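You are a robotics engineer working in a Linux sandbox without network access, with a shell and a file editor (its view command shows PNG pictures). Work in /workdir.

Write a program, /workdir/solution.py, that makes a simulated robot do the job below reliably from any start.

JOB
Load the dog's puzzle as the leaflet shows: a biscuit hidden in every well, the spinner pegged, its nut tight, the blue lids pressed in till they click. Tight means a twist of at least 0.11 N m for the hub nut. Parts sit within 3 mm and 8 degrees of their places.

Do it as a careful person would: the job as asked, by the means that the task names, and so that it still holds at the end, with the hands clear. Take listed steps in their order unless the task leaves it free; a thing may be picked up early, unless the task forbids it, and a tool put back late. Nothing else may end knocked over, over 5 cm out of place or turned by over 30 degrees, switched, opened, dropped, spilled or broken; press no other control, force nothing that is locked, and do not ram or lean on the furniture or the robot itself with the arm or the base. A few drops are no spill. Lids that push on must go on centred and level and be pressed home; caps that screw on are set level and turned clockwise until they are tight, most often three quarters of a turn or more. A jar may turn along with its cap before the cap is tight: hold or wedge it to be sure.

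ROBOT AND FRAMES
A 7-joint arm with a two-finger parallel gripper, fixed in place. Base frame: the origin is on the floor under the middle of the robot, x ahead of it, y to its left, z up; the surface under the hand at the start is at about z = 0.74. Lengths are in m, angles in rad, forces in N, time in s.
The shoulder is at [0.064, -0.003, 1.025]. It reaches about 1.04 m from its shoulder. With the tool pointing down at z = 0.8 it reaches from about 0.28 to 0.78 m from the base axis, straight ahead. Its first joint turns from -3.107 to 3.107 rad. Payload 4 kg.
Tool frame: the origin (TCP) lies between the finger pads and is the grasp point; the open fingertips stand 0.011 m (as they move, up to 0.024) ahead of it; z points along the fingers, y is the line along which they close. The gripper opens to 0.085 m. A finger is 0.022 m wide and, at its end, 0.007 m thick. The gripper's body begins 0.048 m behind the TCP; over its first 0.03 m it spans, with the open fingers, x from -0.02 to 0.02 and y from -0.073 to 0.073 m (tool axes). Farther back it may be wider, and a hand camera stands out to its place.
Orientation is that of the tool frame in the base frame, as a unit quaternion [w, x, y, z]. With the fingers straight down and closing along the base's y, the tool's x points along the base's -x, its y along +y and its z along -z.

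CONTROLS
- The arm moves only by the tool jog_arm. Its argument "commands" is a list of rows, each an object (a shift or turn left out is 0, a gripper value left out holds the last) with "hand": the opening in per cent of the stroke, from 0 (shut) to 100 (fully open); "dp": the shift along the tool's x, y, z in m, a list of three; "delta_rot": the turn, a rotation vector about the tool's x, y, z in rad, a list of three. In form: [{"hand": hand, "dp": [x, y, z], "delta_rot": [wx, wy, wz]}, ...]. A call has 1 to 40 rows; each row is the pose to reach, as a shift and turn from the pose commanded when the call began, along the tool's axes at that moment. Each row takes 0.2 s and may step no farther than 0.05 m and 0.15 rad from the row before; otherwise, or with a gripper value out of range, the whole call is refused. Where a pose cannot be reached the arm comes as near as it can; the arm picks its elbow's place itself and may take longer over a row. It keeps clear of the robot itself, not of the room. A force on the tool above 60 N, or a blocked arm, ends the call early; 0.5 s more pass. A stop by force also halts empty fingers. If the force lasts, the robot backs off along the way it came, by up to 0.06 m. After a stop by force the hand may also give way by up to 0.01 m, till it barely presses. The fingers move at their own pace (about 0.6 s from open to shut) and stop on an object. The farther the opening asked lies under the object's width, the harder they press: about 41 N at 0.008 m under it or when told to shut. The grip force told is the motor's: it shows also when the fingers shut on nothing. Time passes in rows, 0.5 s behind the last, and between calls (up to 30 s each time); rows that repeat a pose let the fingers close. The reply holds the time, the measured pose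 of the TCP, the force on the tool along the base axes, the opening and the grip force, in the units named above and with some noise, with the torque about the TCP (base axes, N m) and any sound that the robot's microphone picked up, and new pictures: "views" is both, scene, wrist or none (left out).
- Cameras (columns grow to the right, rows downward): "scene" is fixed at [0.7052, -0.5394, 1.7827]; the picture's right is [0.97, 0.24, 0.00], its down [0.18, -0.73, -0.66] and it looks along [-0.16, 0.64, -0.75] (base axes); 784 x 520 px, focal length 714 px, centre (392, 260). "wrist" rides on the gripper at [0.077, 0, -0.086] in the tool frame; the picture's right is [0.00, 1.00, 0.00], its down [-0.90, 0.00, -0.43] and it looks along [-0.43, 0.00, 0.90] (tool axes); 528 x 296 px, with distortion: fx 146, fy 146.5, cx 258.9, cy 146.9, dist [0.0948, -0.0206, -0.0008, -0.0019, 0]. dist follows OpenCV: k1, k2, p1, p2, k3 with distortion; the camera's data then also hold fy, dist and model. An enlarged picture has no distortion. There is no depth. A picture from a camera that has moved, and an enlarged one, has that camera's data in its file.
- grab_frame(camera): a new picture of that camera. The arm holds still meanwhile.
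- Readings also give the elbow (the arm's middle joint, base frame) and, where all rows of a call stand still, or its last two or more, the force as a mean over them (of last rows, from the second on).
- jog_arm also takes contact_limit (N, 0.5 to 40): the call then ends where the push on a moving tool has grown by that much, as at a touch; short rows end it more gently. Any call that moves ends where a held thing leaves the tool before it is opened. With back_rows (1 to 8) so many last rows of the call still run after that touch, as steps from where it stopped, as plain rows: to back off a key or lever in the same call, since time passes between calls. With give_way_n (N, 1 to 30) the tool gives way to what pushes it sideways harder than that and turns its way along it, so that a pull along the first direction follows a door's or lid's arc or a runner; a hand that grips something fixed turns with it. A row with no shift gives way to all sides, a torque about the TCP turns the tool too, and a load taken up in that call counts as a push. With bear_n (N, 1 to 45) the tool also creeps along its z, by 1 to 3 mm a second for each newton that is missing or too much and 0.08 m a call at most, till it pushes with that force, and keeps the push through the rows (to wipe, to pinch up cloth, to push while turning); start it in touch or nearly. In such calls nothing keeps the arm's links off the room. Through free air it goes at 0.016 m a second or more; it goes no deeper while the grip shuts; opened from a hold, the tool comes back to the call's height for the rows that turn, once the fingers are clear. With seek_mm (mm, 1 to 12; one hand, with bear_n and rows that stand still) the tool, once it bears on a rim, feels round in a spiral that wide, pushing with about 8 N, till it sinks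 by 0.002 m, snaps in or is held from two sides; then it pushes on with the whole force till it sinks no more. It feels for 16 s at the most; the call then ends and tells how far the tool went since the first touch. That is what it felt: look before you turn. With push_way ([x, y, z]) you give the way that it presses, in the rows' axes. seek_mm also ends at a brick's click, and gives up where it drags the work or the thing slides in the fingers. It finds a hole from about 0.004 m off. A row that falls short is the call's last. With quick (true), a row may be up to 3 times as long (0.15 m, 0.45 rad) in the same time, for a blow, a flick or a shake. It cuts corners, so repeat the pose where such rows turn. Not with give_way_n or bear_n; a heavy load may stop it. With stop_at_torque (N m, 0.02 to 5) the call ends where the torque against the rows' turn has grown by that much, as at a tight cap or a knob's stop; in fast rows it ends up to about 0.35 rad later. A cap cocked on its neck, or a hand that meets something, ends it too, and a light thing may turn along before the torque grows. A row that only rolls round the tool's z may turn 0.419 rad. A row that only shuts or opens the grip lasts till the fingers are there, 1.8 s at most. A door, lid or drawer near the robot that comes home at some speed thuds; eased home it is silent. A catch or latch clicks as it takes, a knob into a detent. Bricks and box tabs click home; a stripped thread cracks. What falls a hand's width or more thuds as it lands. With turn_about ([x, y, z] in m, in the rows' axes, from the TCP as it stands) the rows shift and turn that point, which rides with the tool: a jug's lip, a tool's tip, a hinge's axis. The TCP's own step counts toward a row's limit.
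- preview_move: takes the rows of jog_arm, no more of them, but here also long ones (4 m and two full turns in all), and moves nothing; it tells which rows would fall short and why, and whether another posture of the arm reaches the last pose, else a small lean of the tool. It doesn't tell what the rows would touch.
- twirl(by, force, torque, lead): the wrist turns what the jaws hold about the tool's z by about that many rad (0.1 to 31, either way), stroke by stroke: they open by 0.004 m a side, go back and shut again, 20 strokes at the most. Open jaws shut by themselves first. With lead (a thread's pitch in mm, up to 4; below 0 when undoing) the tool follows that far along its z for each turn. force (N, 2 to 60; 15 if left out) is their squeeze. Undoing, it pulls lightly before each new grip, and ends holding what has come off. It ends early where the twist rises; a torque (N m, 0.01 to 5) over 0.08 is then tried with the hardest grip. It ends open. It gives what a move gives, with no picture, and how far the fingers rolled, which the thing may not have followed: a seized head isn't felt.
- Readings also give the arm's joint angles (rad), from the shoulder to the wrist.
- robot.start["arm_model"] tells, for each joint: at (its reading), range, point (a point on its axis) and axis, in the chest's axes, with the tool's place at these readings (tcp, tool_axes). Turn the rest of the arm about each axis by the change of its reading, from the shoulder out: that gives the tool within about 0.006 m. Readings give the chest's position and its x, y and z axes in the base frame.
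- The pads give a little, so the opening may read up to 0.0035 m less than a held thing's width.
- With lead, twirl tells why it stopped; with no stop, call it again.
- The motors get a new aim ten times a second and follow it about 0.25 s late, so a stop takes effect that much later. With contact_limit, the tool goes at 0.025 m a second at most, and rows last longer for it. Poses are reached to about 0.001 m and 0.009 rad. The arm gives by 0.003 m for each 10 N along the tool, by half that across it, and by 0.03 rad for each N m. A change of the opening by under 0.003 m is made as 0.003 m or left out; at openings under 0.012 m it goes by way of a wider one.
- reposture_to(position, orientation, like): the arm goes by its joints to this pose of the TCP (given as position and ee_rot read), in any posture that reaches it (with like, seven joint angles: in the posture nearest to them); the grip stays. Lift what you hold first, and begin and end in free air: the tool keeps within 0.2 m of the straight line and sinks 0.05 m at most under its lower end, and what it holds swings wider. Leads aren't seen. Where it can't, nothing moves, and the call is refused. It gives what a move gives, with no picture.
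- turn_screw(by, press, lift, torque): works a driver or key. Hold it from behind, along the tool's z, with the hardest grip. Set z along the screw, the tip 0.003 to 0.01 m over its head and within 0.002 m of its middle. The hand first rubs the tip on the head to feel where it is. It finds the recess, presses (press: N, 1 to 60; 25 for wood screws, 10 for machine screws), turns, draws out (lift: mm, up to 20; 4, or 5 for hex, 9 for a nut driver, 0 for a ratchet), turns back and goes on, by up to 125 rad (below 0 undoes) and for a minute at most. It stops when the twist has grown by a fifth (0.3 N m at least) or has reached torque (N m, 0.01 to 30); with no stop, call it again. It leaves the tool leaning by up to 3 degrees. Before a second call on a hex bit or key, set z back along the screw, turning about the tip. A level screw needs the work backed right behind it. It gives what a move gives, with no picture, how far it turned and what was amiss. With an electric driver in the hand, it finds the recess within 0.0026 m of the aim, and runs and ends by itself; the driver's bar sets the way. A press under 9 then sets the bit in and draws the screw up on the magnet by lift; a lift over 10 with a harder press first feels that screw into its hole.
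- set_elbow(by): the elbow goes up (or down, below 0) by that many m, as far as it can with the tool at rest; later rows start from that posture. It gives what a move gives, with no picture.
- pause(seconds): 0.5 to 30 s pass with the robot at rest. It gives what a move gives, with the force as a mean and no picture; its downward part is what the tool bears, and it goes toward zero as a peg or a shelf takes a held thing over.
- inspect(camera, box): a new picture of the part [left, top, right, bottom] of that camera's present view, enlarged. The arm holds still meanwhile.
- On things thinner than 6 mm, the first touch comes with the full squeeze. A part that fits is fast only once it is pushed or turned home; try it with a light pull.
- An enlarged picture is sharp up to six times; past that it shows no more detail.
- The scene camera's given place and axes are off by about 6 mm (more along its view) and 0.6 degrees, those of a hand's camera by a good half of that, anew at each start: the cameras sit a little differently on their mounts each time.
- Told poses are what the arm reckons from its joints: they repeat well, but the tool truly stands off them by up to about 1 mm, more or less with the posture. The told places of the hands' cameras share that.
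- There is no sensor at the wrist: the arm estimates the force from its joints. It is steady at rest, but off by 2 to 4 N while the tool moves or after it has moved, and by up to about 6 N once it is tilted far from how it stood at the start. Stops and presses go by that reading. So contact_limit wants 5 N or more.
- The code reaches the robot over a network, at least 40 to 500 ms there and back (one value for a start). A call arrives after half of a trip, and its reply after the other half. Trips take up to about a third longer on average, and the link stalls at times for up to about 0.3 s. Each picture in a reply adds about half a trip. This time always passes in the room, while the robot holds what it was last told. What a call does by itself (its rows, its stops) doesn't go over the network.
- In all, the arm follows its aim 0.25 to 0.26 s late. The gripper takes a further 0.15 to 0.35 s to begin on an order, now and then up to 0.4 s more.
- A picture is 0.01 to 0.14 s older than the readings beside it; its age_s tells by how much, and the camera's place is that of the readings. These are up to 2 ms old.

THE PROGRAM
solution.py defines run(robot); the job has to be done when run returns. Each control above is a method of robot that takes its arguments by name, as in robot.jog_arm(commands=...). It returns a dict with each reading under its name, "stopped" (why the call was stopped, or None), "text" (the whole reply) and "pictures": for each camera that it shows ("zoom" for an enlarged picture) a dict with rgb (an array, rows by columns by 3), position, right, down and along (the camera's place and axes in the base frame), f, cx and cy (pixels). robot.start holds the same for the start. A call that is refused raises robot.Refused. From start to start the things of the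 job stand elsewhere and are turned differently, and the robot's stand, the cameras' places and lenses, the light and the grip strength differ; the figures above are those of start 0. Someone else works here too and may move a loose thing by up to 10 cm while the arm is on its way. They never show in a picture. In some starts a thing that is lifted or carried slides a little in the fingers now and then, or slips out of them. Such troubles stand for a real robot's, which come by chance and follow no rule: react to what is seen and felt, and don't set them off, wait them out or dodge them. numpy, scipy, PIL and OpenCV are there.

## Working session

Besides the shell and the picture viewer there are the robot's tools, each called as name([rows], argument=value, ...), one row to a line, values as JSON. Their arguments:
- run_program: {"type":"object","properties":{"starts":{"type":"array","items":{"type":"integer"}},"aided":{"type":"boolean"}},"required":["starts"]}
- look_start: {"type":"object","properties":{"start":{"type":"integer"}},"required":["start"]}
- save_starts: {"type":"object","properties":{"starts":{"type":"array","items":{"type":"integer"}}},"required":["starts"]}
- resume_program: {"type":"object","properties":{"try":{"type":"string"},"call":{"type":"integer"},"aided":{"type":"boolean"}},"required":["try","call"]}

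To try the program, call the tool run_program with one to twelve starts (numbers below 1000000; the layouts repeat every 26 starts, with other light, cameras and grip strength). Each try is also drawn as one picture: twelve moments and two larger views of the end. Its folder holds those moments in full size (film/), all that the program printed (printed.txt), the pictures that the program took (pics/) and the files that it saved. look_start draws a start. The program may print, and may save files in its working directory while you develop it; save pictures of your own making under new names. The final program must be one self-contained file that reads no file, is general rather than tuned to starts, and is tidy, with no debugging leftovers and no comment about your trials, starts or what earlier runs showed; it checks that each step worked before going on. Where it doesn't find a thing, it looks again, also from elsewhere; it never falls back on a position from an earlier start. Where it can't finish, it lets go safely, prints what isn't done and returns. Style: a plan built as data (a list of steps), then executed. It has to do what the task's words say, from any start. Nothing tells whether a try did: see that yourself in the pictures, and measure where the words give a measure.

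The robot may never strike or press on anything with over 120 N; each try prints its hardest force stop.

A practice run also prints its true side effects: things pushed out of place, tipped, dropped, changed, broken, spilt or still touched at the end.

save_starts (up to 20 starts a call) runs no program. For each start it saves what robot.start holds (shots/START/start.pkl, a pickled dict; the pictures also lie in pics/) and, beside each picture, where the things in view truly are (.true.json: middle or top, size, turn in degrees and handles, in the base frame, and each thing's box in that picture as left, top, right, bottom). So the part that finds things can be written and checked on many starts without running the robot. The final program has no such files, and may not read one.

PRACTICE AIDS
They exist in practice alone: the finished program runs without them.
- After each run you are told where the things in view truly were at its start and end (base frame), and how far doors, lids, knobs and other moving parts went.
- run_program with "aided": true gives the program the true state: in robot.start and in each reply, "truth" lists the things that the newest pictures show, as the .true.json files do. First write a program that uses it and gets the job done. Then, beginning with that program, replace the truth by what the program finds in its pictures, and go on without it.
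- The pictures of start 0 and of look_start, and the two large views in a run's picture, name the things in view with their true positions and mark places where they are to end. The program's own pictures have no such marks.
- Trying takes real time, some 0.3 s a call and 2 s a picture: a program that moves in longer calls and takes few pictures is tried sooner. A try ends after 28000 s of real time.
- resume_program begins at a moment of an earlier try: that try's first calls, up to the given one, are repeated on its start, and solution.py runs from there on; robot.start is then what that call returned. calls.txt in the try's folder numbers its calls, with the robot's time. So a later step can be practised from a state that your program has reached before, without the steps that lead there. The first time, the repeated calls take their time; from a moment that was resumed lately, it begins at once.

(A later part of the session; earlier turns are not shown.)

```bash
mkdir -p /workdir/src; cd /workdir; cat > src/10_base.py <<'E'
"""Loads the dog's puzzle as its leaflet shows.

The job is the list of steps that make_plan() builds. Every part is found in pictures, measured from close by with a
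fit of its outline, gripped, measured again in the fingers, set into its seat by touch and checked there.
Lengths are in m and angles in rad; a pose is a 4 x 4 matrix.
"""
from dataclasses import dataclass

import cv2
import numpy as np
from numpy.linalg import inv, norm
from scipy import ndimage
from scipy.spatial.transform import Rotation

MM = 0.001
UP = np.array([0.0, 0.0, 1.0])


class Trouble(Exception):
    """A step did not work out."""


# ---------------------------------------------------------------------------------------------------------- poses

def pose(place=(0, 0, 0), turn=(0, 0, 0)):
    result = np.eye(4)
    result[:3, :3] = cv2.Rodrigues(np.array(turn, float))[0]
    result[:3, 3] = place
    return result


def spin(angle):
    return pose(turn=(0, 0, angle))


def pitch(angle):
    return pose(turn=(0, angle, 0))


def shifted(frame, by):
    return pose(by) @ frame


def apply(frame, points):
    return np.asarray(points) @ frame[:3, :3].T + frame[:3, 3]


def turn_of(frame):
    return Rotation.from_matrix(frame[:3, :3]).as_rotvec()


def yaw_of(frame):
    return np.arctan2(frame[1, 0] - frame[0, 1], frame[0, 0] + frame[1, 1])


def tilt_of(frame):
    return np.arccos(np.clip(frame[2, 2], -1, 1))


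def apart(a, b):
    """The distance of two poses as seen from above."""
    return norm(a[:2, 3] - b[:2, 3])


def heading(angle):
    return np.array([np.cos(angle), np.sin(angle), 0.0])


def wrap(angle, period=2 * np.pi):
    return (angle + period / 2) % period - period / 2


def tool_pose(place, yaw, lean=0.0):
    """Fingers down with the camera's side towards yaw, then leant about the line along which they close."""
    return pose(place, (0, 0, yaw)) @ pose(turn=(np.pi, 0, 0)) @ pitch(lean)


E
cat > src/20_shapes.py <<'E'
# --------------------------------------------------------------------------------------------------------- shapes

def lathe(*profile):
    """The corners of a convex turned piece, from (radius, height) pairs in mm."""
    angles = np.arange(48) * np.pi / 24
    return np.vstack([np.c_[r * np.cos(angles), r * np.sin(angles), np.full(48, z)] for r, z in profile]) * MM


def prism(sides, *profile):
    """The corners of a prism with blunt edges, from (flat's distance, corner's distance, height) in mm."""
    corners = []
    for flat, corner, z in profile:
        half = min(np.arccos(flat / corner), np.pi / sides)
        corners += [corner * heading(2 * np.pi * k / sides + side * half) + z * UP
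                    for k in range(sides) for side in (-1, 1)]
    return np.array(corners) * MM


def block(x, y, z):
    return np.array([[a, b, c] for a in x for b in y for c in z])


def circle(x, y, z, radius):
    """Points on a rim given in mm, each with the direction away from its middle."""
    outward = np.array([heading(a) for a in np.linspace(0, 2 * np.pi, int(16 + 1.5 * radius), endpoint=False)])
    return np.c_[(np.array([x, y, z]) + radius * outward) * MM, outward]


def rectangle(x, y, half_x, half_y, way):
    """Points on a rectangle given in mm, each with the direction out of it (way 1) or into it (way -1)."""
    rows = []
    for side in (-1, 1):
        rows += [[(x + t) * MM, (y + side * half_y) * MM, 0, 0, side * way, 0] for t in np.arange(3 - half_x, half_x - 2, 5)]
        rows += [[(x + side * half_x) * MM, (y + t) * MM, 0, side * way, 0, 0] for t in np.arange(3 - half_y, half_y - 2, 5)]
    return np.array(rows)


@dataclass(frozen=True, eq=False)
class Kind:
    """A kind of part. Its frame lies in the middle of its underside, z up."""
    name: str
    count: int
    solids: tuple           # convex pieces
    tint: tuple             # weights of log red, green and blue whose sum is higher on the part than round it
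    radius: float
    height: float
    width: float            # where it is gripped
    grip_floor: float       # the fingertips stay above this height
    sides: int = 0          # how many turns of it look alike; 0 for a round part
    holes: tuple = ()       # rims that show in its top


KNOB = (lathe((7.6, 9), (7.6, 17)), lathe((7.6, 17), (8.8, 24), (8.8, 28.5), (6.8, 30.7)))
BISCUIT = Kind('biscuit', 7, (lathe((10, 0), (11.9, 2.5), (11.9, 13), (10.3, 15)),),
               (), 12 * MM, 15 * MM, 24 * MM, 4 * MM)
SPINNER = Kind('spinner', 1, (lathe((55.8, 0), (55.8, 7.5), (55, 8.3)), lathe((15, 8), (15, 25))),
               (-1, 1, 0), 56 * MM, 25 * MM, 30 * MM, 11 * MM, 1, (circle(0, -38, 8.3, 7.6), circle(0, 35, 8.3, 14)))
PEG = Kind('peg', 1, (lathe((6, 0), (6.8, 1), (6.8, 26)), lathe((10.4, 25.5), (10.4, 42), (9.6, 43))),
           (1, -1, 0), 10.5 * MM, 43 * MM, 21 * MM, 27 * MM)
NUT = Kind('nut', 1, (lathe((7.3, 0), (7.3, 5)), prism(6, (13.5, 15, 5), (13.5, 15, 15.5), (12.2, 13.6, 17))),
           (-1.5, 0, 0.7), 15 * MM, 17 * MM, 27 * MM, 5 * MM, 6)
SLIDER = Kind('slider', 2, (prism(4, (20, 27.6, 0), (20, 27.6, 9), (19.2, 26.6, 9.8)),) + KNOB,
              (0, 1, -1), 28 * MM, 31 * MM, 17.6 * MM, 13 * MM, 4)
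LID = Kind('blue lid', 3, (lathe((18.9, 0), (18.9, 9), (18.1, 9.8)),) + KNOB,
           (-1, 0, 1), 19 * MM, 31 * MM, 17.6 * MM, 13 * MM)
KINDS = (SPINNER, SLIDER, LID, PEG, NUT, BISCUIT)

# The board's frame lies in the middle of its top, x along it towards the lids' end. Its layout is in mm.
BOARD_HALF = np.array([140, 78]) * MM
BOARD_THICKNESS = 33 * MM
STUD = (-72, 0)
PEG_HOLE = (-72, -38)
SPINNER_WELLS = ((-107, 0), (-37, 0))
TRACK_WELLS = ((25.5, 40), (104.5, 40))
LID_WELLS = ((18, -40), (65, -40), (112, -40))
BARE_SPOT = (-15, 45)
STUD_SOLID = lathe((5, 0), (5, 25), (3, 35)) + np.array([*STUD, 0]) * MM
BOARD_EDGES = np.vstack(
    [rectangle(0, 0, 140.1, 78.1, -1), rectangle(65, 40, 59.9, 20.4, 1), circle(*PEG_HOLE, 0, 7.3)]
    + [circle(*well, 0, 14.3) for well in SPINNER_WELLS]
    + [circle(*well, -8, 14.3) for well in TRACK_WELLS + LID_WELLS]
    + [circle(*well, 0, 19.4) for well in LID_WELLS])


@dataclass(eq=False)
class Part:
    kind: Kind
    pose: np.ndarray

    def solids(self):
        return [apply(self.pose, solid) for solid in self.kind.solids]

    def middle(self):
        return apply(self.pose, UP * self.kind.height / 2)


def fingertip(gap):
    """How far the fingertips stand ahead of the TCP at this opening."""
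    return np.sqrt(0.0572 ** 2 - (gap / 2 - 0.0049) ** 2) - 0.0327


def hand_solids(gap):
    """The pieces of the hand that its own camera sees, in the tool's frame."""
    tip, inner = fingertip(gap), gap / 2
    pieces = [block((-0.022, 0.03), (-0.04, 0.04), (-0.06, -0.048))]
    for side in (-1, 1):
        pad = block((-0.0115, 0.0115), side * np.array([inner, inner + 0.008]), (tip - 0.04, tip))
        link = block((-0.014, 0.014), side * np.array([inner + 0.005, inner + 0.016]), (tip - 0.045, tip - 0.013))
        knuckle = np.vstack([block((-0.02, 0.02), side * np.array([inner, inner + 0.03]), [tip - 0.04]),
                             block((-0.02, 0.02), side * np.array([0.008, 0.075]), [-0.06])])
        pieces += [pad, link, knuckle]
    return pieces


def hand_balls(gap):
    """Balls (x, y, z, radius) that cover the hand and the wrist, in the tool's frame."""
    tip, inner = fingertip(gap), gap / 2
    balls = [(0, 0, -0.068, 0.03), (0.085, 0, -0.1, 0.027), (0.055, 0, -0.115, 0.022), (-0.047, 0, -0.108, 0.025),
             (0, 0, -0.3095, 0.065)]
    balls += [(0, 0, -z, 0.048) for z in np.arange(0.115, 0.3, 0.03)]
    for side in (-1, 1):
        for x in (-0.007, 0, 0.007):
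            balls += [(x, side * (inner + 0.0035), tip - back, 0.004) for back in (0.004, 0.011)]
            balls += [(x, side * (inner + 0.008), tip - back, 0.008) for back in (0.021, 0.032)]
        balls += [(0, side * (inner + 0.016), tip - 0.046, 0.018), (0, side * (0.036 + inner / 2), -0.045, 0.019),
                  (0, side * 0.054, -0.068, 0.021), (0.06, side * 0.028, -0.15, 0.025)]
    return np.array(balls)


E
cat > src/30_vision.py <<'E'
# ----------------------------------------------------------------------------------------- pictures and edge fits

class Mount:
    """Where a camera sits in the frame that carries it."""

    def __init__(self, frame):
        self.frame = frame


def told_camera(picture):
    frame = pose(picture['position'])
    frame[:3, :3] = Rotation.from_matrix(np.c_[picture['right'], picture['down'], picture['along']]).as_matrix()
    return frame


class View:
    """A picture without distortion. The hand's camera is carried by the tool, the scene camera by the base."""

    def __init__(self, picture, mount, carrier=np.eye(4), hidden_by=()):
        self.rgb = np.asarray(picture['rgb'])
        self.focal = float(picture['f'])
        self.centre = np.array([picture['cx'], picture['cy']], float)
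        self.mount, self.carrier, self.hidden_by = mount, carrier, list(hidden_by)
        self.log = np.log(cv2.GaussianBlur(self.rgb.astype(np.float32), (0, 0), 0.8) + 25)

    def camera(self):
        return self.carrier @ self.mount.frame

    def project(self, points, camera=None):
        seen = apply(inv(self.camera() if camera is None else camera), points)
        return self.centre + self.focal * seen[..., :2] / np.maximum(seen[..., 2:], 0.005)

    def scale(self, point):
        """Pixels for a metre at this point."""
        return self.focal / max(apply(inv(self.camera()), point)[2], 0.02)

    def on_level(self, pixel, z):
        """The point at height z that this pixel shows."""
        camera = self.camera()
        ray = camera[:3, :3] @ np.r_[(np.asarray(pixel) - self.centre) / self.focal, 1]
        return camera[:3, 3] + ray * (z - camera[2, 3]) / ray[2]

    def cover(self, solids, margin=0):
        """The mask of what these convex pieces cover."""
        mask = np.zeros(self.rgb.shape[:2], np.uint8)
        for solid in solids:
            hull = cv2.convexHull(np.clip(self.project(solid), -4000, 4000).round().astype(np.int32))
            cv2.fillConvexPoly(mask, hull, 1)
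        return cv2.dilate(mask, np.ones((2 * margin + 1,) * 2, np.uint8))

    def channel(self, tint):
        return self.log @ np.array(tint, np.float32)


def sample(image, pixels, outside=np.nan):
    return ndimage.map_coordinates(image, [pixels[..., 1], pixels[..., 0]], order=1, cval=outside, output=float)


def rim_samples(view, frame, rims):
    """Rim points (in frame), their pixels, and the picture's direction across the rim."""
    points, outward = rims[:, :3], rims[:, 3:]
    pixels = view.project(apply(frame, points))
    along = view.project(apply(frame, points + 1e-4 * np.cross(UP, outward))) - pixels
    across = np.c_[along[:, 1], -along[:, 0]] / (norm(along, axis=1)[:, None] + 1e-12)
    away = view.project(apply(frame, points + 1e-4 * outward)) - pixels
    return points, pixels, across * np.sign((across * away).sum(1))[:, None]


def outline_samples(view, frame, solids):
    """The like for the outline of convex pieces, with the directions pointing into them."""
    corners = [view.project(apply(frame, solid)).astype(np.float32) for solid in solids]
    hulls = [cv2.convexHull(c, returnPoints=False).ravel() for c in corners]
    found = []
    for solid, corner, first in zip(solids, corners, hulls):
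        second = np.roll(first, -1)
        step = corner[second] - corner[first]
        length = norm(step, axis=1) + 1e-6
        run = np.r_[0, np.cumsum(length)]
        at = np.linspace(0, run[-1], int(np.clip(run[-1] / 4, 40, 160)), endpoint=False)
        edge = np.searchsorted(run, at, 'right') - 1
        share = ((at - run[edge]) / length[edge])[:, None]
        points = solid[first[edge]] * (1 - share) + solid[second[edge]] * share
        pixels = view.project(apply(frame, points))
        free = np.ones(len(at), bool)
        for other, hull in zip(corners, hulls):
            if other is not corner:
                free &= [cv2.pointPolygonTest(other[hull], (float(u), float(v)), True) < -1 for u, v in pixels]
        found.append((points[free], pixels[free], (np.c_[-step[edge, 1], step[edge, 0]] / length[edge, None])[free]))
    return [np.concatenate(column) for column in zip(*found)]


@dataclass
class Edges:
    """Model points matched to the edges of one picture."""
    view: View
    points: np.ndarray
    across: np.ndarray
    found_at: np.ndarray
    visible: int

    def misses(self, frame, camera=None):
        return (self.view.project(apply(frame, self.points), camera) * self.across).sum(1) - self.found_at


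def match_edges(view, image, samples, hidden, reach, least, signed=True):
    """Looks across each sample, reach pixels either way, for the steepest rise of the image."""
    points, pixels, across = samples
    offsets = np.arange(-2 * np.ceil(reach), 2 * np.ceil(reach) + 1) / 2
    line = pixels[:, None] + offsets[None, :, None] * across[:, None]
    visible = sample(hidden, pixels, 1) == 0
    slope = 2 * np.gradient(sample(image, line), axis=1)
    slope = np.nan_to_num(slope if signed else abs(slope)) * (sample(hidden, line, 1) == 0)
    peaks = np.zeros(slope.shape, bool)
    peaks[:, 1:-1] = (slope[:, 1:-1] >= slope[:, :-2]) & (slope[:, 1:-1] > slope[:, 2:]) & (slope[:, 1:-1] > least)
    best = np.argmax(peaks * slope * (1 - 0.5 * (offsets / offsets[-1]) ** 2), axis=1).clip(1, len(offsets) - 2)
    before, peak, after = (slope[np.arange(len(best)), best + k] for k in (-1, 0, 1))
    offset = offsets[best] + 0.25 * np.clip((before - after) / (before - 2 * peak + after - 1e-9), -1, 1)
    good = visible & peaks.any(axis=1)
    return Edges(view, points[good], across[good], ((pixels * across).sum(1) + offset)[good], int(visible.sum()))


def board_matcher(view, covered_by=()):
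    """A function that matches the board's rims in this picture, for a pose and a reach in m."""
    image = view.channel((0, 0.7, 0.3))

    def match(frame, reach):
        hidden = view.cover(view.hidden_by + list(covered_by) + [apply(frame, STUD_SOLID)], 3)
        return match_edges(view, image, rim_samples(view, frame, BOARD_EDGES), hidden,
                           max(2.5, reach * view.scale(frame[:3, 3])), 0.015)
    return match


def part_matcher(view, kind, covered_by=()):
    """The like for a part's outline and holes."""
    image = view.channel(kind.tint or (0.4, 0.4, 0.2))
    hidden = view.cover(view.hidden_by + list(covered_by), 3)

    def match(frame, reach):
        samples = [outline_samples(view, frame, kind.solids)]
        if kind.holes:
            rims = rim_samples(view, frame, np.vstack(kind.holes))
            free = sample(view.cover([apply(frame, kind.solids[-1])], 2), rims[1], 1) == 0
            near = (apply(inv(frame), view.camera()[:3, 3]) - rims[0])
            free &= (near * np.vstack(kind.holes)[:, 3:]).sum(1) > 0
            samples.append([column[free] for column in rims])
        return match_edges(view, image, [np.concatenate(column) for column in zip(*samples)], hidden,
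                           max(2.5, reach * view.scale(frame[:3, 3])), 0.012, signed=bool(kind.tint))
    return match


def solve(misses, start, spreads, tolerance):
    """Robust Gauss-Newton steps; spreads tell how far each unknown may be expected to lie from zero."""
    x = start.copy()
    for _ in range(4):
        miss = misses(x)
        slopes = np.stack([(misses(x + step) - miss) / 1e-6 for step in 1e-6 * np.eye(len(x))], axis=1)
        weights = 0.5 / (1 + (miss / tolerance) ** 2)
        x -= np.linalg.solve(slopes.T @ (weights[:, None] * slopes) + np.diag(spreads ** -2.0),
                             slopes.T @ (weights * miss) + x / spreads ** 2)
    return x


def fit_pose(matchers, guess, spreads, reaches, axes=None, mount_spreads=()):
    """Fits a pose to edges. Returns it and, for each picture, the share of the visible edges that lie on the model.

    The spreads are those of a shift and a turn along axes (a pose; the guess if left out). With mount_spreads the
    camera's mount is fitted too, and updated.
    """
    axes = guess if axes is None else axes
    rest = inv(axes) @ guess
    spreads = np.r_[spreads, mount_spreads]
    x, frame, edges = np.zeros(len(spreads)), guess, []

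    def misses(trial):
        moved = axes @ pose(trial[:3], trial[3:6]) @ rest
        change = pose(trial[6:9] - x[6:9], trial[9:] - x[9:]) if len(mount_spreads) else np.eye(4)
        return np.concatenate([e.misses(moved, e.view.camera() @ change) for e in edges])

    for reach in reaches:
        edges = [match(frame, reach) for match in matchers]
        better = solve(misses, x, spreads, max(0.6, 0.25 * reach * edges[0].view.scale(frame[:3, 3])))
        if len(mount_spreads):
            mount = edges[0].view.mount
            mount.frame = mount.frame @ pose(better[6:9] - x[6:9], better[9:] - x[9:])
        x = better
        frame = axes @ pose(x[:3], x[3:6]) @ rest
    shares = [(abs(e.misses(frame)) < max(1.0, 0.35 * MM * e.view.scale(frame[:3, 3]))).sum() / max(e.visible, 30)
              for e in edges]
    return frame, np.array(shares)


class Grid:
    """A square piece of a level plane, as seen from above: rows run along y, columns along x."""

    def __init__(self, middle, half, cell):
        self.corner, self.cell = np.asarray(middle[:2]) - half, cell
        self.size = int(round(2 * half / cell)) + 1
        self.xy = self.corner + cell * np.stack(np.meshgrid(*[np.arange(self.size)] * 2), axis=-1)

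    def cells(self, points):
        return (np.asarray(points)[..., :2] - self.corner) / self.cell

    def warp(self, view, image, z, outside=0):
        """The image of a view as it would lie on the plane at height z."""
        camera = inv(view.camera())
        onto = np.c_[camera[:3, 0] * self.cell, camera[:3, 1] * self.cell, apply(camera, np.r_[self.corner, z])]
        lens = np.array([[view.focal, 0, view.centre[0]], [0, view.focal, view.centre[1]], [0, 0, 1]])
        top = cv2.warpPerspective(image, lens @ onto, (self.size,) * 2, flags=cv2.INTER_LINEAR | cv2.WARP_INVERSE_MAP,
                                  borderMode=cv2.BORDER_REPLICATE if outside is None else cv2.BORDER_CONSTANT,
                                  borderValue=outside or 0)
        if outside is not None:
            steps = np.arange(self.size)
            top[onto[2, 0] * steps + onto[2, 1] * steps[:, None] + onto[2, 2] <= 0] = outside
        return top

    def seen(self, view, z, covered_by=()):
        free = 1 - view.cover(view.hidden_by + list(covered_by), 3)
        return self.warp(view, free.astype(np.float32), z) > 0.99


def board_pattern(cell, yaw):
    """The board from above, light with dark wells on a darker ground."""
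    half = int(0.17 / cell)
    grid = Grid((0, 0), half * cell, cell)
    xy = grid.xy @ spin(yaw)[:2, :2]
    beyond = (abs(xy) - BOARD_HALF).max(axis=-1)
    pattern = np.where(beyond < 0, 1.0, 0.0)
    for spot, radius in [(w, 14) for w in SPINNER_WELLS + TRACK_WELLS] + [(w, 17) for w in LID_WELLS] + [(PEG_HOLE, 7)]:
        pattern[norm(xy - np.array(spot) * MM, axis=-1) < radius * MM] = 0
    region = beyond < 0.012
    pattern = (pattern - ndimage.gaussian_filter(pattern, 0.012 / cell)) * region
    pattern[region] -= pattern[region].mean()
    return pattern.astype(np.float32)


def search_board(view, z, middle, half, covered_by=()):
    """The pose at which the board fits this picture best, and the share of its edges that do."""
    grid = Grid(middle, half, 4 * MM)
    top = grid.warp(view, view.channel((0, 0.7, 0.3)), z, None)
    detail = np.tanh((top - cv2.GaussianBlur(top, (0, 0), 3)) / 0.12) * grid.seen(view, z, covered_by)
    guesses = []
    for yaw in np.arange(0, 2 * np.pi, np.pi / 45):
        score = cv2.filter2D(detail.astype(np.float32), -1, board_pattern(grid.cell, yaw), borderType=cv2.BORDER_CONSTANT)
        _, best, _, (column, row) = cv2.minMaxLoc(score)
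        guesses.append((best, pose([*grid.xy[row, column], z], (0, 0, yaw))))
    guesses.sort(key=lambda guess: -guess[0])
    fits = [fit_pose([board_matcher(view, covered_by)], guess, (0.02, 0.02, 0.01, 0.01, 0.01, 0.1),
                     np.array([8, 5, 3, 2, 1]) * MM) for _, guess in guesses[:5]]
    frame, shares = max(fits, key=lambda fit: fit[1][0])
    return frame, shares[0]


E
cat > dev/t_board.py <<'E'
import pickle,json,time
exec(''.join(open(f'/workdir/src/{n}.py').read() for n in ('10_base','20_shapes','30_vision')))
for i in range(26):
    s=pickle.load(open(f'/workdir/shots/{i}/start.pkl','rb')); p=s['pictures']['scene']
    b=json.load(open(f'/workdir/shots/{i}/pics/000_scene.true.json'))['things'][0]
    t=time.time(); f,sh=search_board(View(p,Mount(told_camera(p))),0.773,(0.3,0),0.85)
    print(i,((f[:3,3]-b['centre'])*1000).round(),round(np.degrees(wrap(yaw_of(f)-np.radians(b['yaw'])))),round(sh,2),round(time.time()-t,1),end=' | ')
E
python3 dev/t_board.py
```

```text
0 [-9. -4.  9.] 0 0.93 1.2 | 1 [-19.  -2.  -5.] 1 0.87 1.2 | 2 [ 6.  6. -1.] 1 0.92 1.1 | 3 [  3. -11.   2.] -1 0.96 1.2 | 4 [-11.  -9.   1.] 0 0.77 1.1 | 5 [16.  2.  4.] 0 0.9 1.1 | 6 [-1. -1. 11.] 0 0.94 1.1 | 7 [11. 10.  8.] 1 0.93 1.1 | 8 [ 3.  1. -7.] 0 0.88 1.2 | 9 [ 1.  3. -6.] -1 0.81 1.1 | 10 [-11. -11.  -2.] 0 0.79 1.1 | 11 [-4. -7.  6.] 0 0.81 1.1 | 12 [ 8.  1. 11.] 0 0.81 1.2 | 13 [-1.  0.  1.] 1 0.95 1.1 | 14 [-5.  1.  2.] -1 0.95 1.1 | 15 [ 1. -6.  3.] -1 0.95 1.1 | 16 [ 5. -6.  0.] 0 0.98 1.1 | 17 [11. -3. 10.] 0 0.89 1.2 | 18 [-8.  7. 16.] 0 0.9 1.1 | 19 [-11.  -1.   7.] 0 0.83 1.1 | 20 [ 4. -3. -6.] 0 0.8 1.1 | 21 [-4. 14.  3.] 1 0.88 1.2 | 22 [-8.  7. -0.] 1 0.96 1.1 | 23 [-3.  5.  5.] 1 0.96 1.1 | 24 [ 5.  3. -0.] 0 0.88 1.1 | 25 [  9. -11.  -8.] 0 0.91 1.1 | 
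```

```bash
cd /workdir && ls -R src dev | head -50 && cat src/10_base.py src/20_shapes.py
```

```text
dev:
ba.py
explib.py
fing.py
geo.py
spin.pkl
t_board.py

src:
10_base.py
20_shapes.py
30_vision.py
"""Loads the dog's puzzle as its leaflet shows.

The job is the list of steps that make_plan() builds. Every part is found in pictures, measured from close by with a
fit of its outline, gripped, measured again in the fingers, set into its seat by touch and checked there.
Lengths are in m and angles in rad; a pose is a 4 x 4 matrix.
"""
from dataclasses import dataclass

import cv2
import numpy as np
from numpy.linalg import inv, norm
from scipy import ndimage
from scipy.spatial.transform import Rotation

MM = 0.001
UP = np.array([0.0, 0.0, 1.0])


class Trouble(Exception):
    """A step did not work out."""


# ---------------------------------------------------------------------------------------------------------- poses

def pose(place=(0, 0, 0), turn=(0, 0, 0)):
    result = np.eye(4)
    result[:3, :3] = cv2.Rodrigues(np.array(turn, float))[0]
    result[:3, 3] = place
    return result


def spin(angle):
    return pose(turn=(0, 0, angle))


def pitch(angle):
    return pose(turn=(0, angle, 0))


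def shifted(frame, by):
    return pose(by) @ frame


def apply(frame, points):
    return np.asarray(points) @ frame[:3, :3].T + frame[:3, 3]


def turn_of(frame):
    return Rotation.from_matrix(frame[:3, :3]).as_rotvec()


def yaw_of(frame):
    return np.arctan2(frame[1, 0] - frame[0, 1], frame[0, 0] + frame[1, 1])


def tilt_of(frame):
    return np.arccos(np.clip(frame[2, 2], -1, 1))


def apart(a, b):
    """The distance of two poses as seen from above."""
    return norm(a[:2, 3] - b[:2, 3])


def heading(angle):
    return np.array([np.cos(angle), np.sin(angle), 0.0])


def wrap(angle, period=2 * np.pi):
    return (angle + period / 2) % period - period / 2


def tool_pose(place, yaw, lean=0.0):
    """Fingers down with the camera's side towards yaw, then leant about the line along which they close."""
    return pose(place, (0, 0, yaw)) @ pose(turn=(np.pi, 0, 0)) @ pitch(lean)


# --------------------------------------------------------------------------------------------------------- shapes

def lathe(*profile):
    """The corners of a convex turned piece, from (radius, height) pairs in mm."""
    angles = np.arange(48) * np.pi / 24
    return np.vstack([np.c_[r * np.cos(angles), r * np.sin(angles), np.full(48, z)] for r, z in profile]) * MM


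def prism(sides, *profile):
    """The corners of a prism with blunt edges, from (flat's distance, corner's distance, height) in mm."""
    corners = []
    for flat, corner, z in profile:
        half = min(np.arccos(flat / corner), np.pi / sides)
        corners += [corner * heading(2 * np.pi * k / sides + side * half) + z * UP
                    for k in range(sides) for side in (-1, 1)]
    return np.array(corners) * MM


def block(x, y, z):
    return np.array([[a, b, c] for a in x for b in y for c in z])


def circle(x, y, z, radius):
    """Points on a rim given in mm, each with the direction away from its middle."""
    outward = np.array([heading(a) for a in np.linspace(0, 2 * np.pi, int(16 + 1.5 * radius), endpoint=False)])
    return np.c_[(np.array([x, y, z]) + radius * outward) * MM, outward]


def rectangle(x, y, half_x, half_y, way):
    """Points on a rectangle given in mm, each with the direction out of it (way 1) or into it (way -1)."""
    rows = []
    for side in (-1, 1):
        rows += [[(x + t) * MM, (y + side * half_y) * MM, 0, 0, side * way, 0] for t in np.arange(3 - half_x, half_x - 2, 5)]
        rows += [[(x + side * half_x) * MM, (y + t) * MM, 0, side * way, 0, 0] for t in np.arange(3 - half_y, half_y - 2, 5)]
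    return np.array(rows)


@dataclass(frozen=True, eq=False)
class Kind:
    """A kind of part. Its frame lies in the middle of its underside, z up."""
    name: str
    count: int
    solids: tuple           # convex pieces
    tint: tuple             # weights of log red, green and blue whose sum is higher on the part than round it
    radius: float
    height: float
    width: float            # where it is gripped
    grip_floor: float       # the fingertips stay above this height
    sides: int = 0          # how many turns of it look alike; 0 for a round part
    holes: tuple = ()       # rims that show in its top


KNOB = (lathe((7.6, 9), (7.6, 17)), lathe((7.6, 17), (8.8, 24), (8.8, 28.5), (6.8, 30.7)))
BISCUIT = Kind('biscuit', 7, (lathe((10, 0), (11.9, 2.5), (11.9, 13), (10.3, 15)),),
               (), 12 * MM, 15 * MM, 24 * MM, 4 * MM)
SPINNER = Kind('spinner', 1, (lathe((55.8, 0), (55.8, 7.5), (55, 8.3)), lathe((15, 8), (15, 25))),
               (-1, 1, 0), 56 * MM, 25 * MM, 30 * MM, 11 * MM, 1, (circle(0, -38, 8.3, 7.6), circle(0, 35, 8.3, 14)))
PEG = Kind('peg', 1, (lathe((6, 0), (6.8, 1), (6.8, 26)), lathe((10.4, 25.5), (10.4, 42), (9.6, 43))),
           (1, -1, 0), 10.5 * MM, 43 * MM, 21 * MM, 27 * MM)
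NUT = Kind('nut', 1, (lathe((7.3, 0), (7.3, 5)), prism(6, (13.5, 15, 5), (13.5, 15, 15.5), (12.2, 13.6, 17))),
           (-1.5, 0, 0.7), 15 * MM, 17 * MM, 27 * MM, 5 * MM, 6)
SLIDER = Kind('slider', 2, (prism(4, (20, 27.6, 0), (20, 27.6, 9), (19.2, 26.6, 9.8)),) + KNOB,
              (0, 1, -1), 28 * MM, 31 * MM, 17.6 * MM, 13 * MM, 4)
LID = Kind('blue lid', 3, (lathe((18.9, 0), (18.9, 9), (18.1, 9.8)),) + KNOB,
           (-1, 0, 1), 19 * MM, 31 * MM, 17.6 * MM, 13 * MM)
KINDS = (SPINNER, SLIDER, LID, PEG, NUT, BISCUIT)

# The board's frame lies in the middle of its top, x along it towards the lids' end. Its layout is in mm.
BOARD_HALF = np.array([140, 78]) * MM
BOARD_THICKNESS = 33 * MM
STUD = (-72, 0)
PEG_HOLE = (-72, -38)
SPINNER_WELLS = ((-107, 0), (-37, 0))
TRACK_WELLS = ((25.5, 40), (104.5, 40))
LID_WELLS = ((18, -40), (65, -40), (112, -40))
BARE_SPOT = (-15, 45)
STUD_SOLID = lathe((5, 0), (5, 25), (3, 35)) + np.array([*STUD, 0]) * MM
BOARD_EDGES = np.vstack(
    [rectangle(0, 0, 140.1, 78.1, -1), rectangle(65, 40, 59.9, 20.4, 1), circle(*PEG_HOLE, 0, 7.3)]
    + [circle(*well, 0, 14.3) for well in SPINNER_WELLS]
    + [circle(*well, -8, 14.3) for well in TRACK_WELLS + LID_WELLS]
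    + [circle(*well, 0, 19.4) for well in LID_WELLS])


@dataclass(eq=False)
class Part:
    kind: Kind
    pose: np.ndarray

    def solids(self):
        return [apply(self.pose, solid) for solid in self.kind.solids]

    def middle(self):
        return apply(self.pose, UP * self.kind.height / 2)


def fingertip(gap):
    """How far the fingertips stand ahead of the TCP at this opening."""
    return np.sqrt(0.0572 ** 2 - (gap / 2 - 0.0049) ** 2) - 0.0327


def hand_solids(gap):
    """The pieces of the hand that its own camera sees, in the tool's frame."""
    tip, inner = fingertip(gap), gap / 2
    pieces = [block((-0.022, 0.03), (-0.04, 0.04), (-0.06, -0.048))]
    for side in (-1, 1):
        pad = block((-0.0115, 0.0115), side * np.array([inner, inner + 0.008]), (tip - 0.04, tip))
        link = block((-0.014, 0.014), side * np.array([inner + 0.005, inner + 0.016]), (tip - 0.045, tip - 0.013))
        knuckle = np.vstack([block((-0.02, 0.02), side * np.array([inner, inner + 0.03]), [tip - 0.04]),
                             block((-0.02, 0.02), side * np.array([0.008, 0.075]), [-0.06])])
        pieces += [pad, link, knuckle]
    return pieces


def hand_balls(gap):
    """Balls (x, y, z, radius) that cover the hand and the wrist, in the tool's frame."""
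    tip, inner = fingertip(gap), gap / 2
    balls = [(0, 0, -0.068, 0.03), (0.085, 0, -0.1, 0.027), (0.055, 0, -0.115, 0.022), (-0.047, 0, -0.108, 0.025),
             (0, 0, -0.3095, 0.065)]
    balls += [(0, 0, -z, 0.048) for z in np.arange(0.115, 0.3, 0.03)]
    for side in (-1, 1):
        for x in (-0.007, 0, 0.007):
            balls += [(x, side * (inner + 0.0035), tip - back, 0.004) for back in (0.004, 0.011)]
            balls += [(x, side * (inner + 0.008), tip - back, 0.008) for back in (0.021, 0.032)]
        balls += [(0, side * (inner + 0.016), tip - 0.046, 0.018), (0, side * (0.036 + inner / 2), -0.045, 0.019),
                  (0, side * 0.054, -0.068, 0.021), (0.06, side * 0.028, -0.15, 0.025)]
    return np.array(balls)
```

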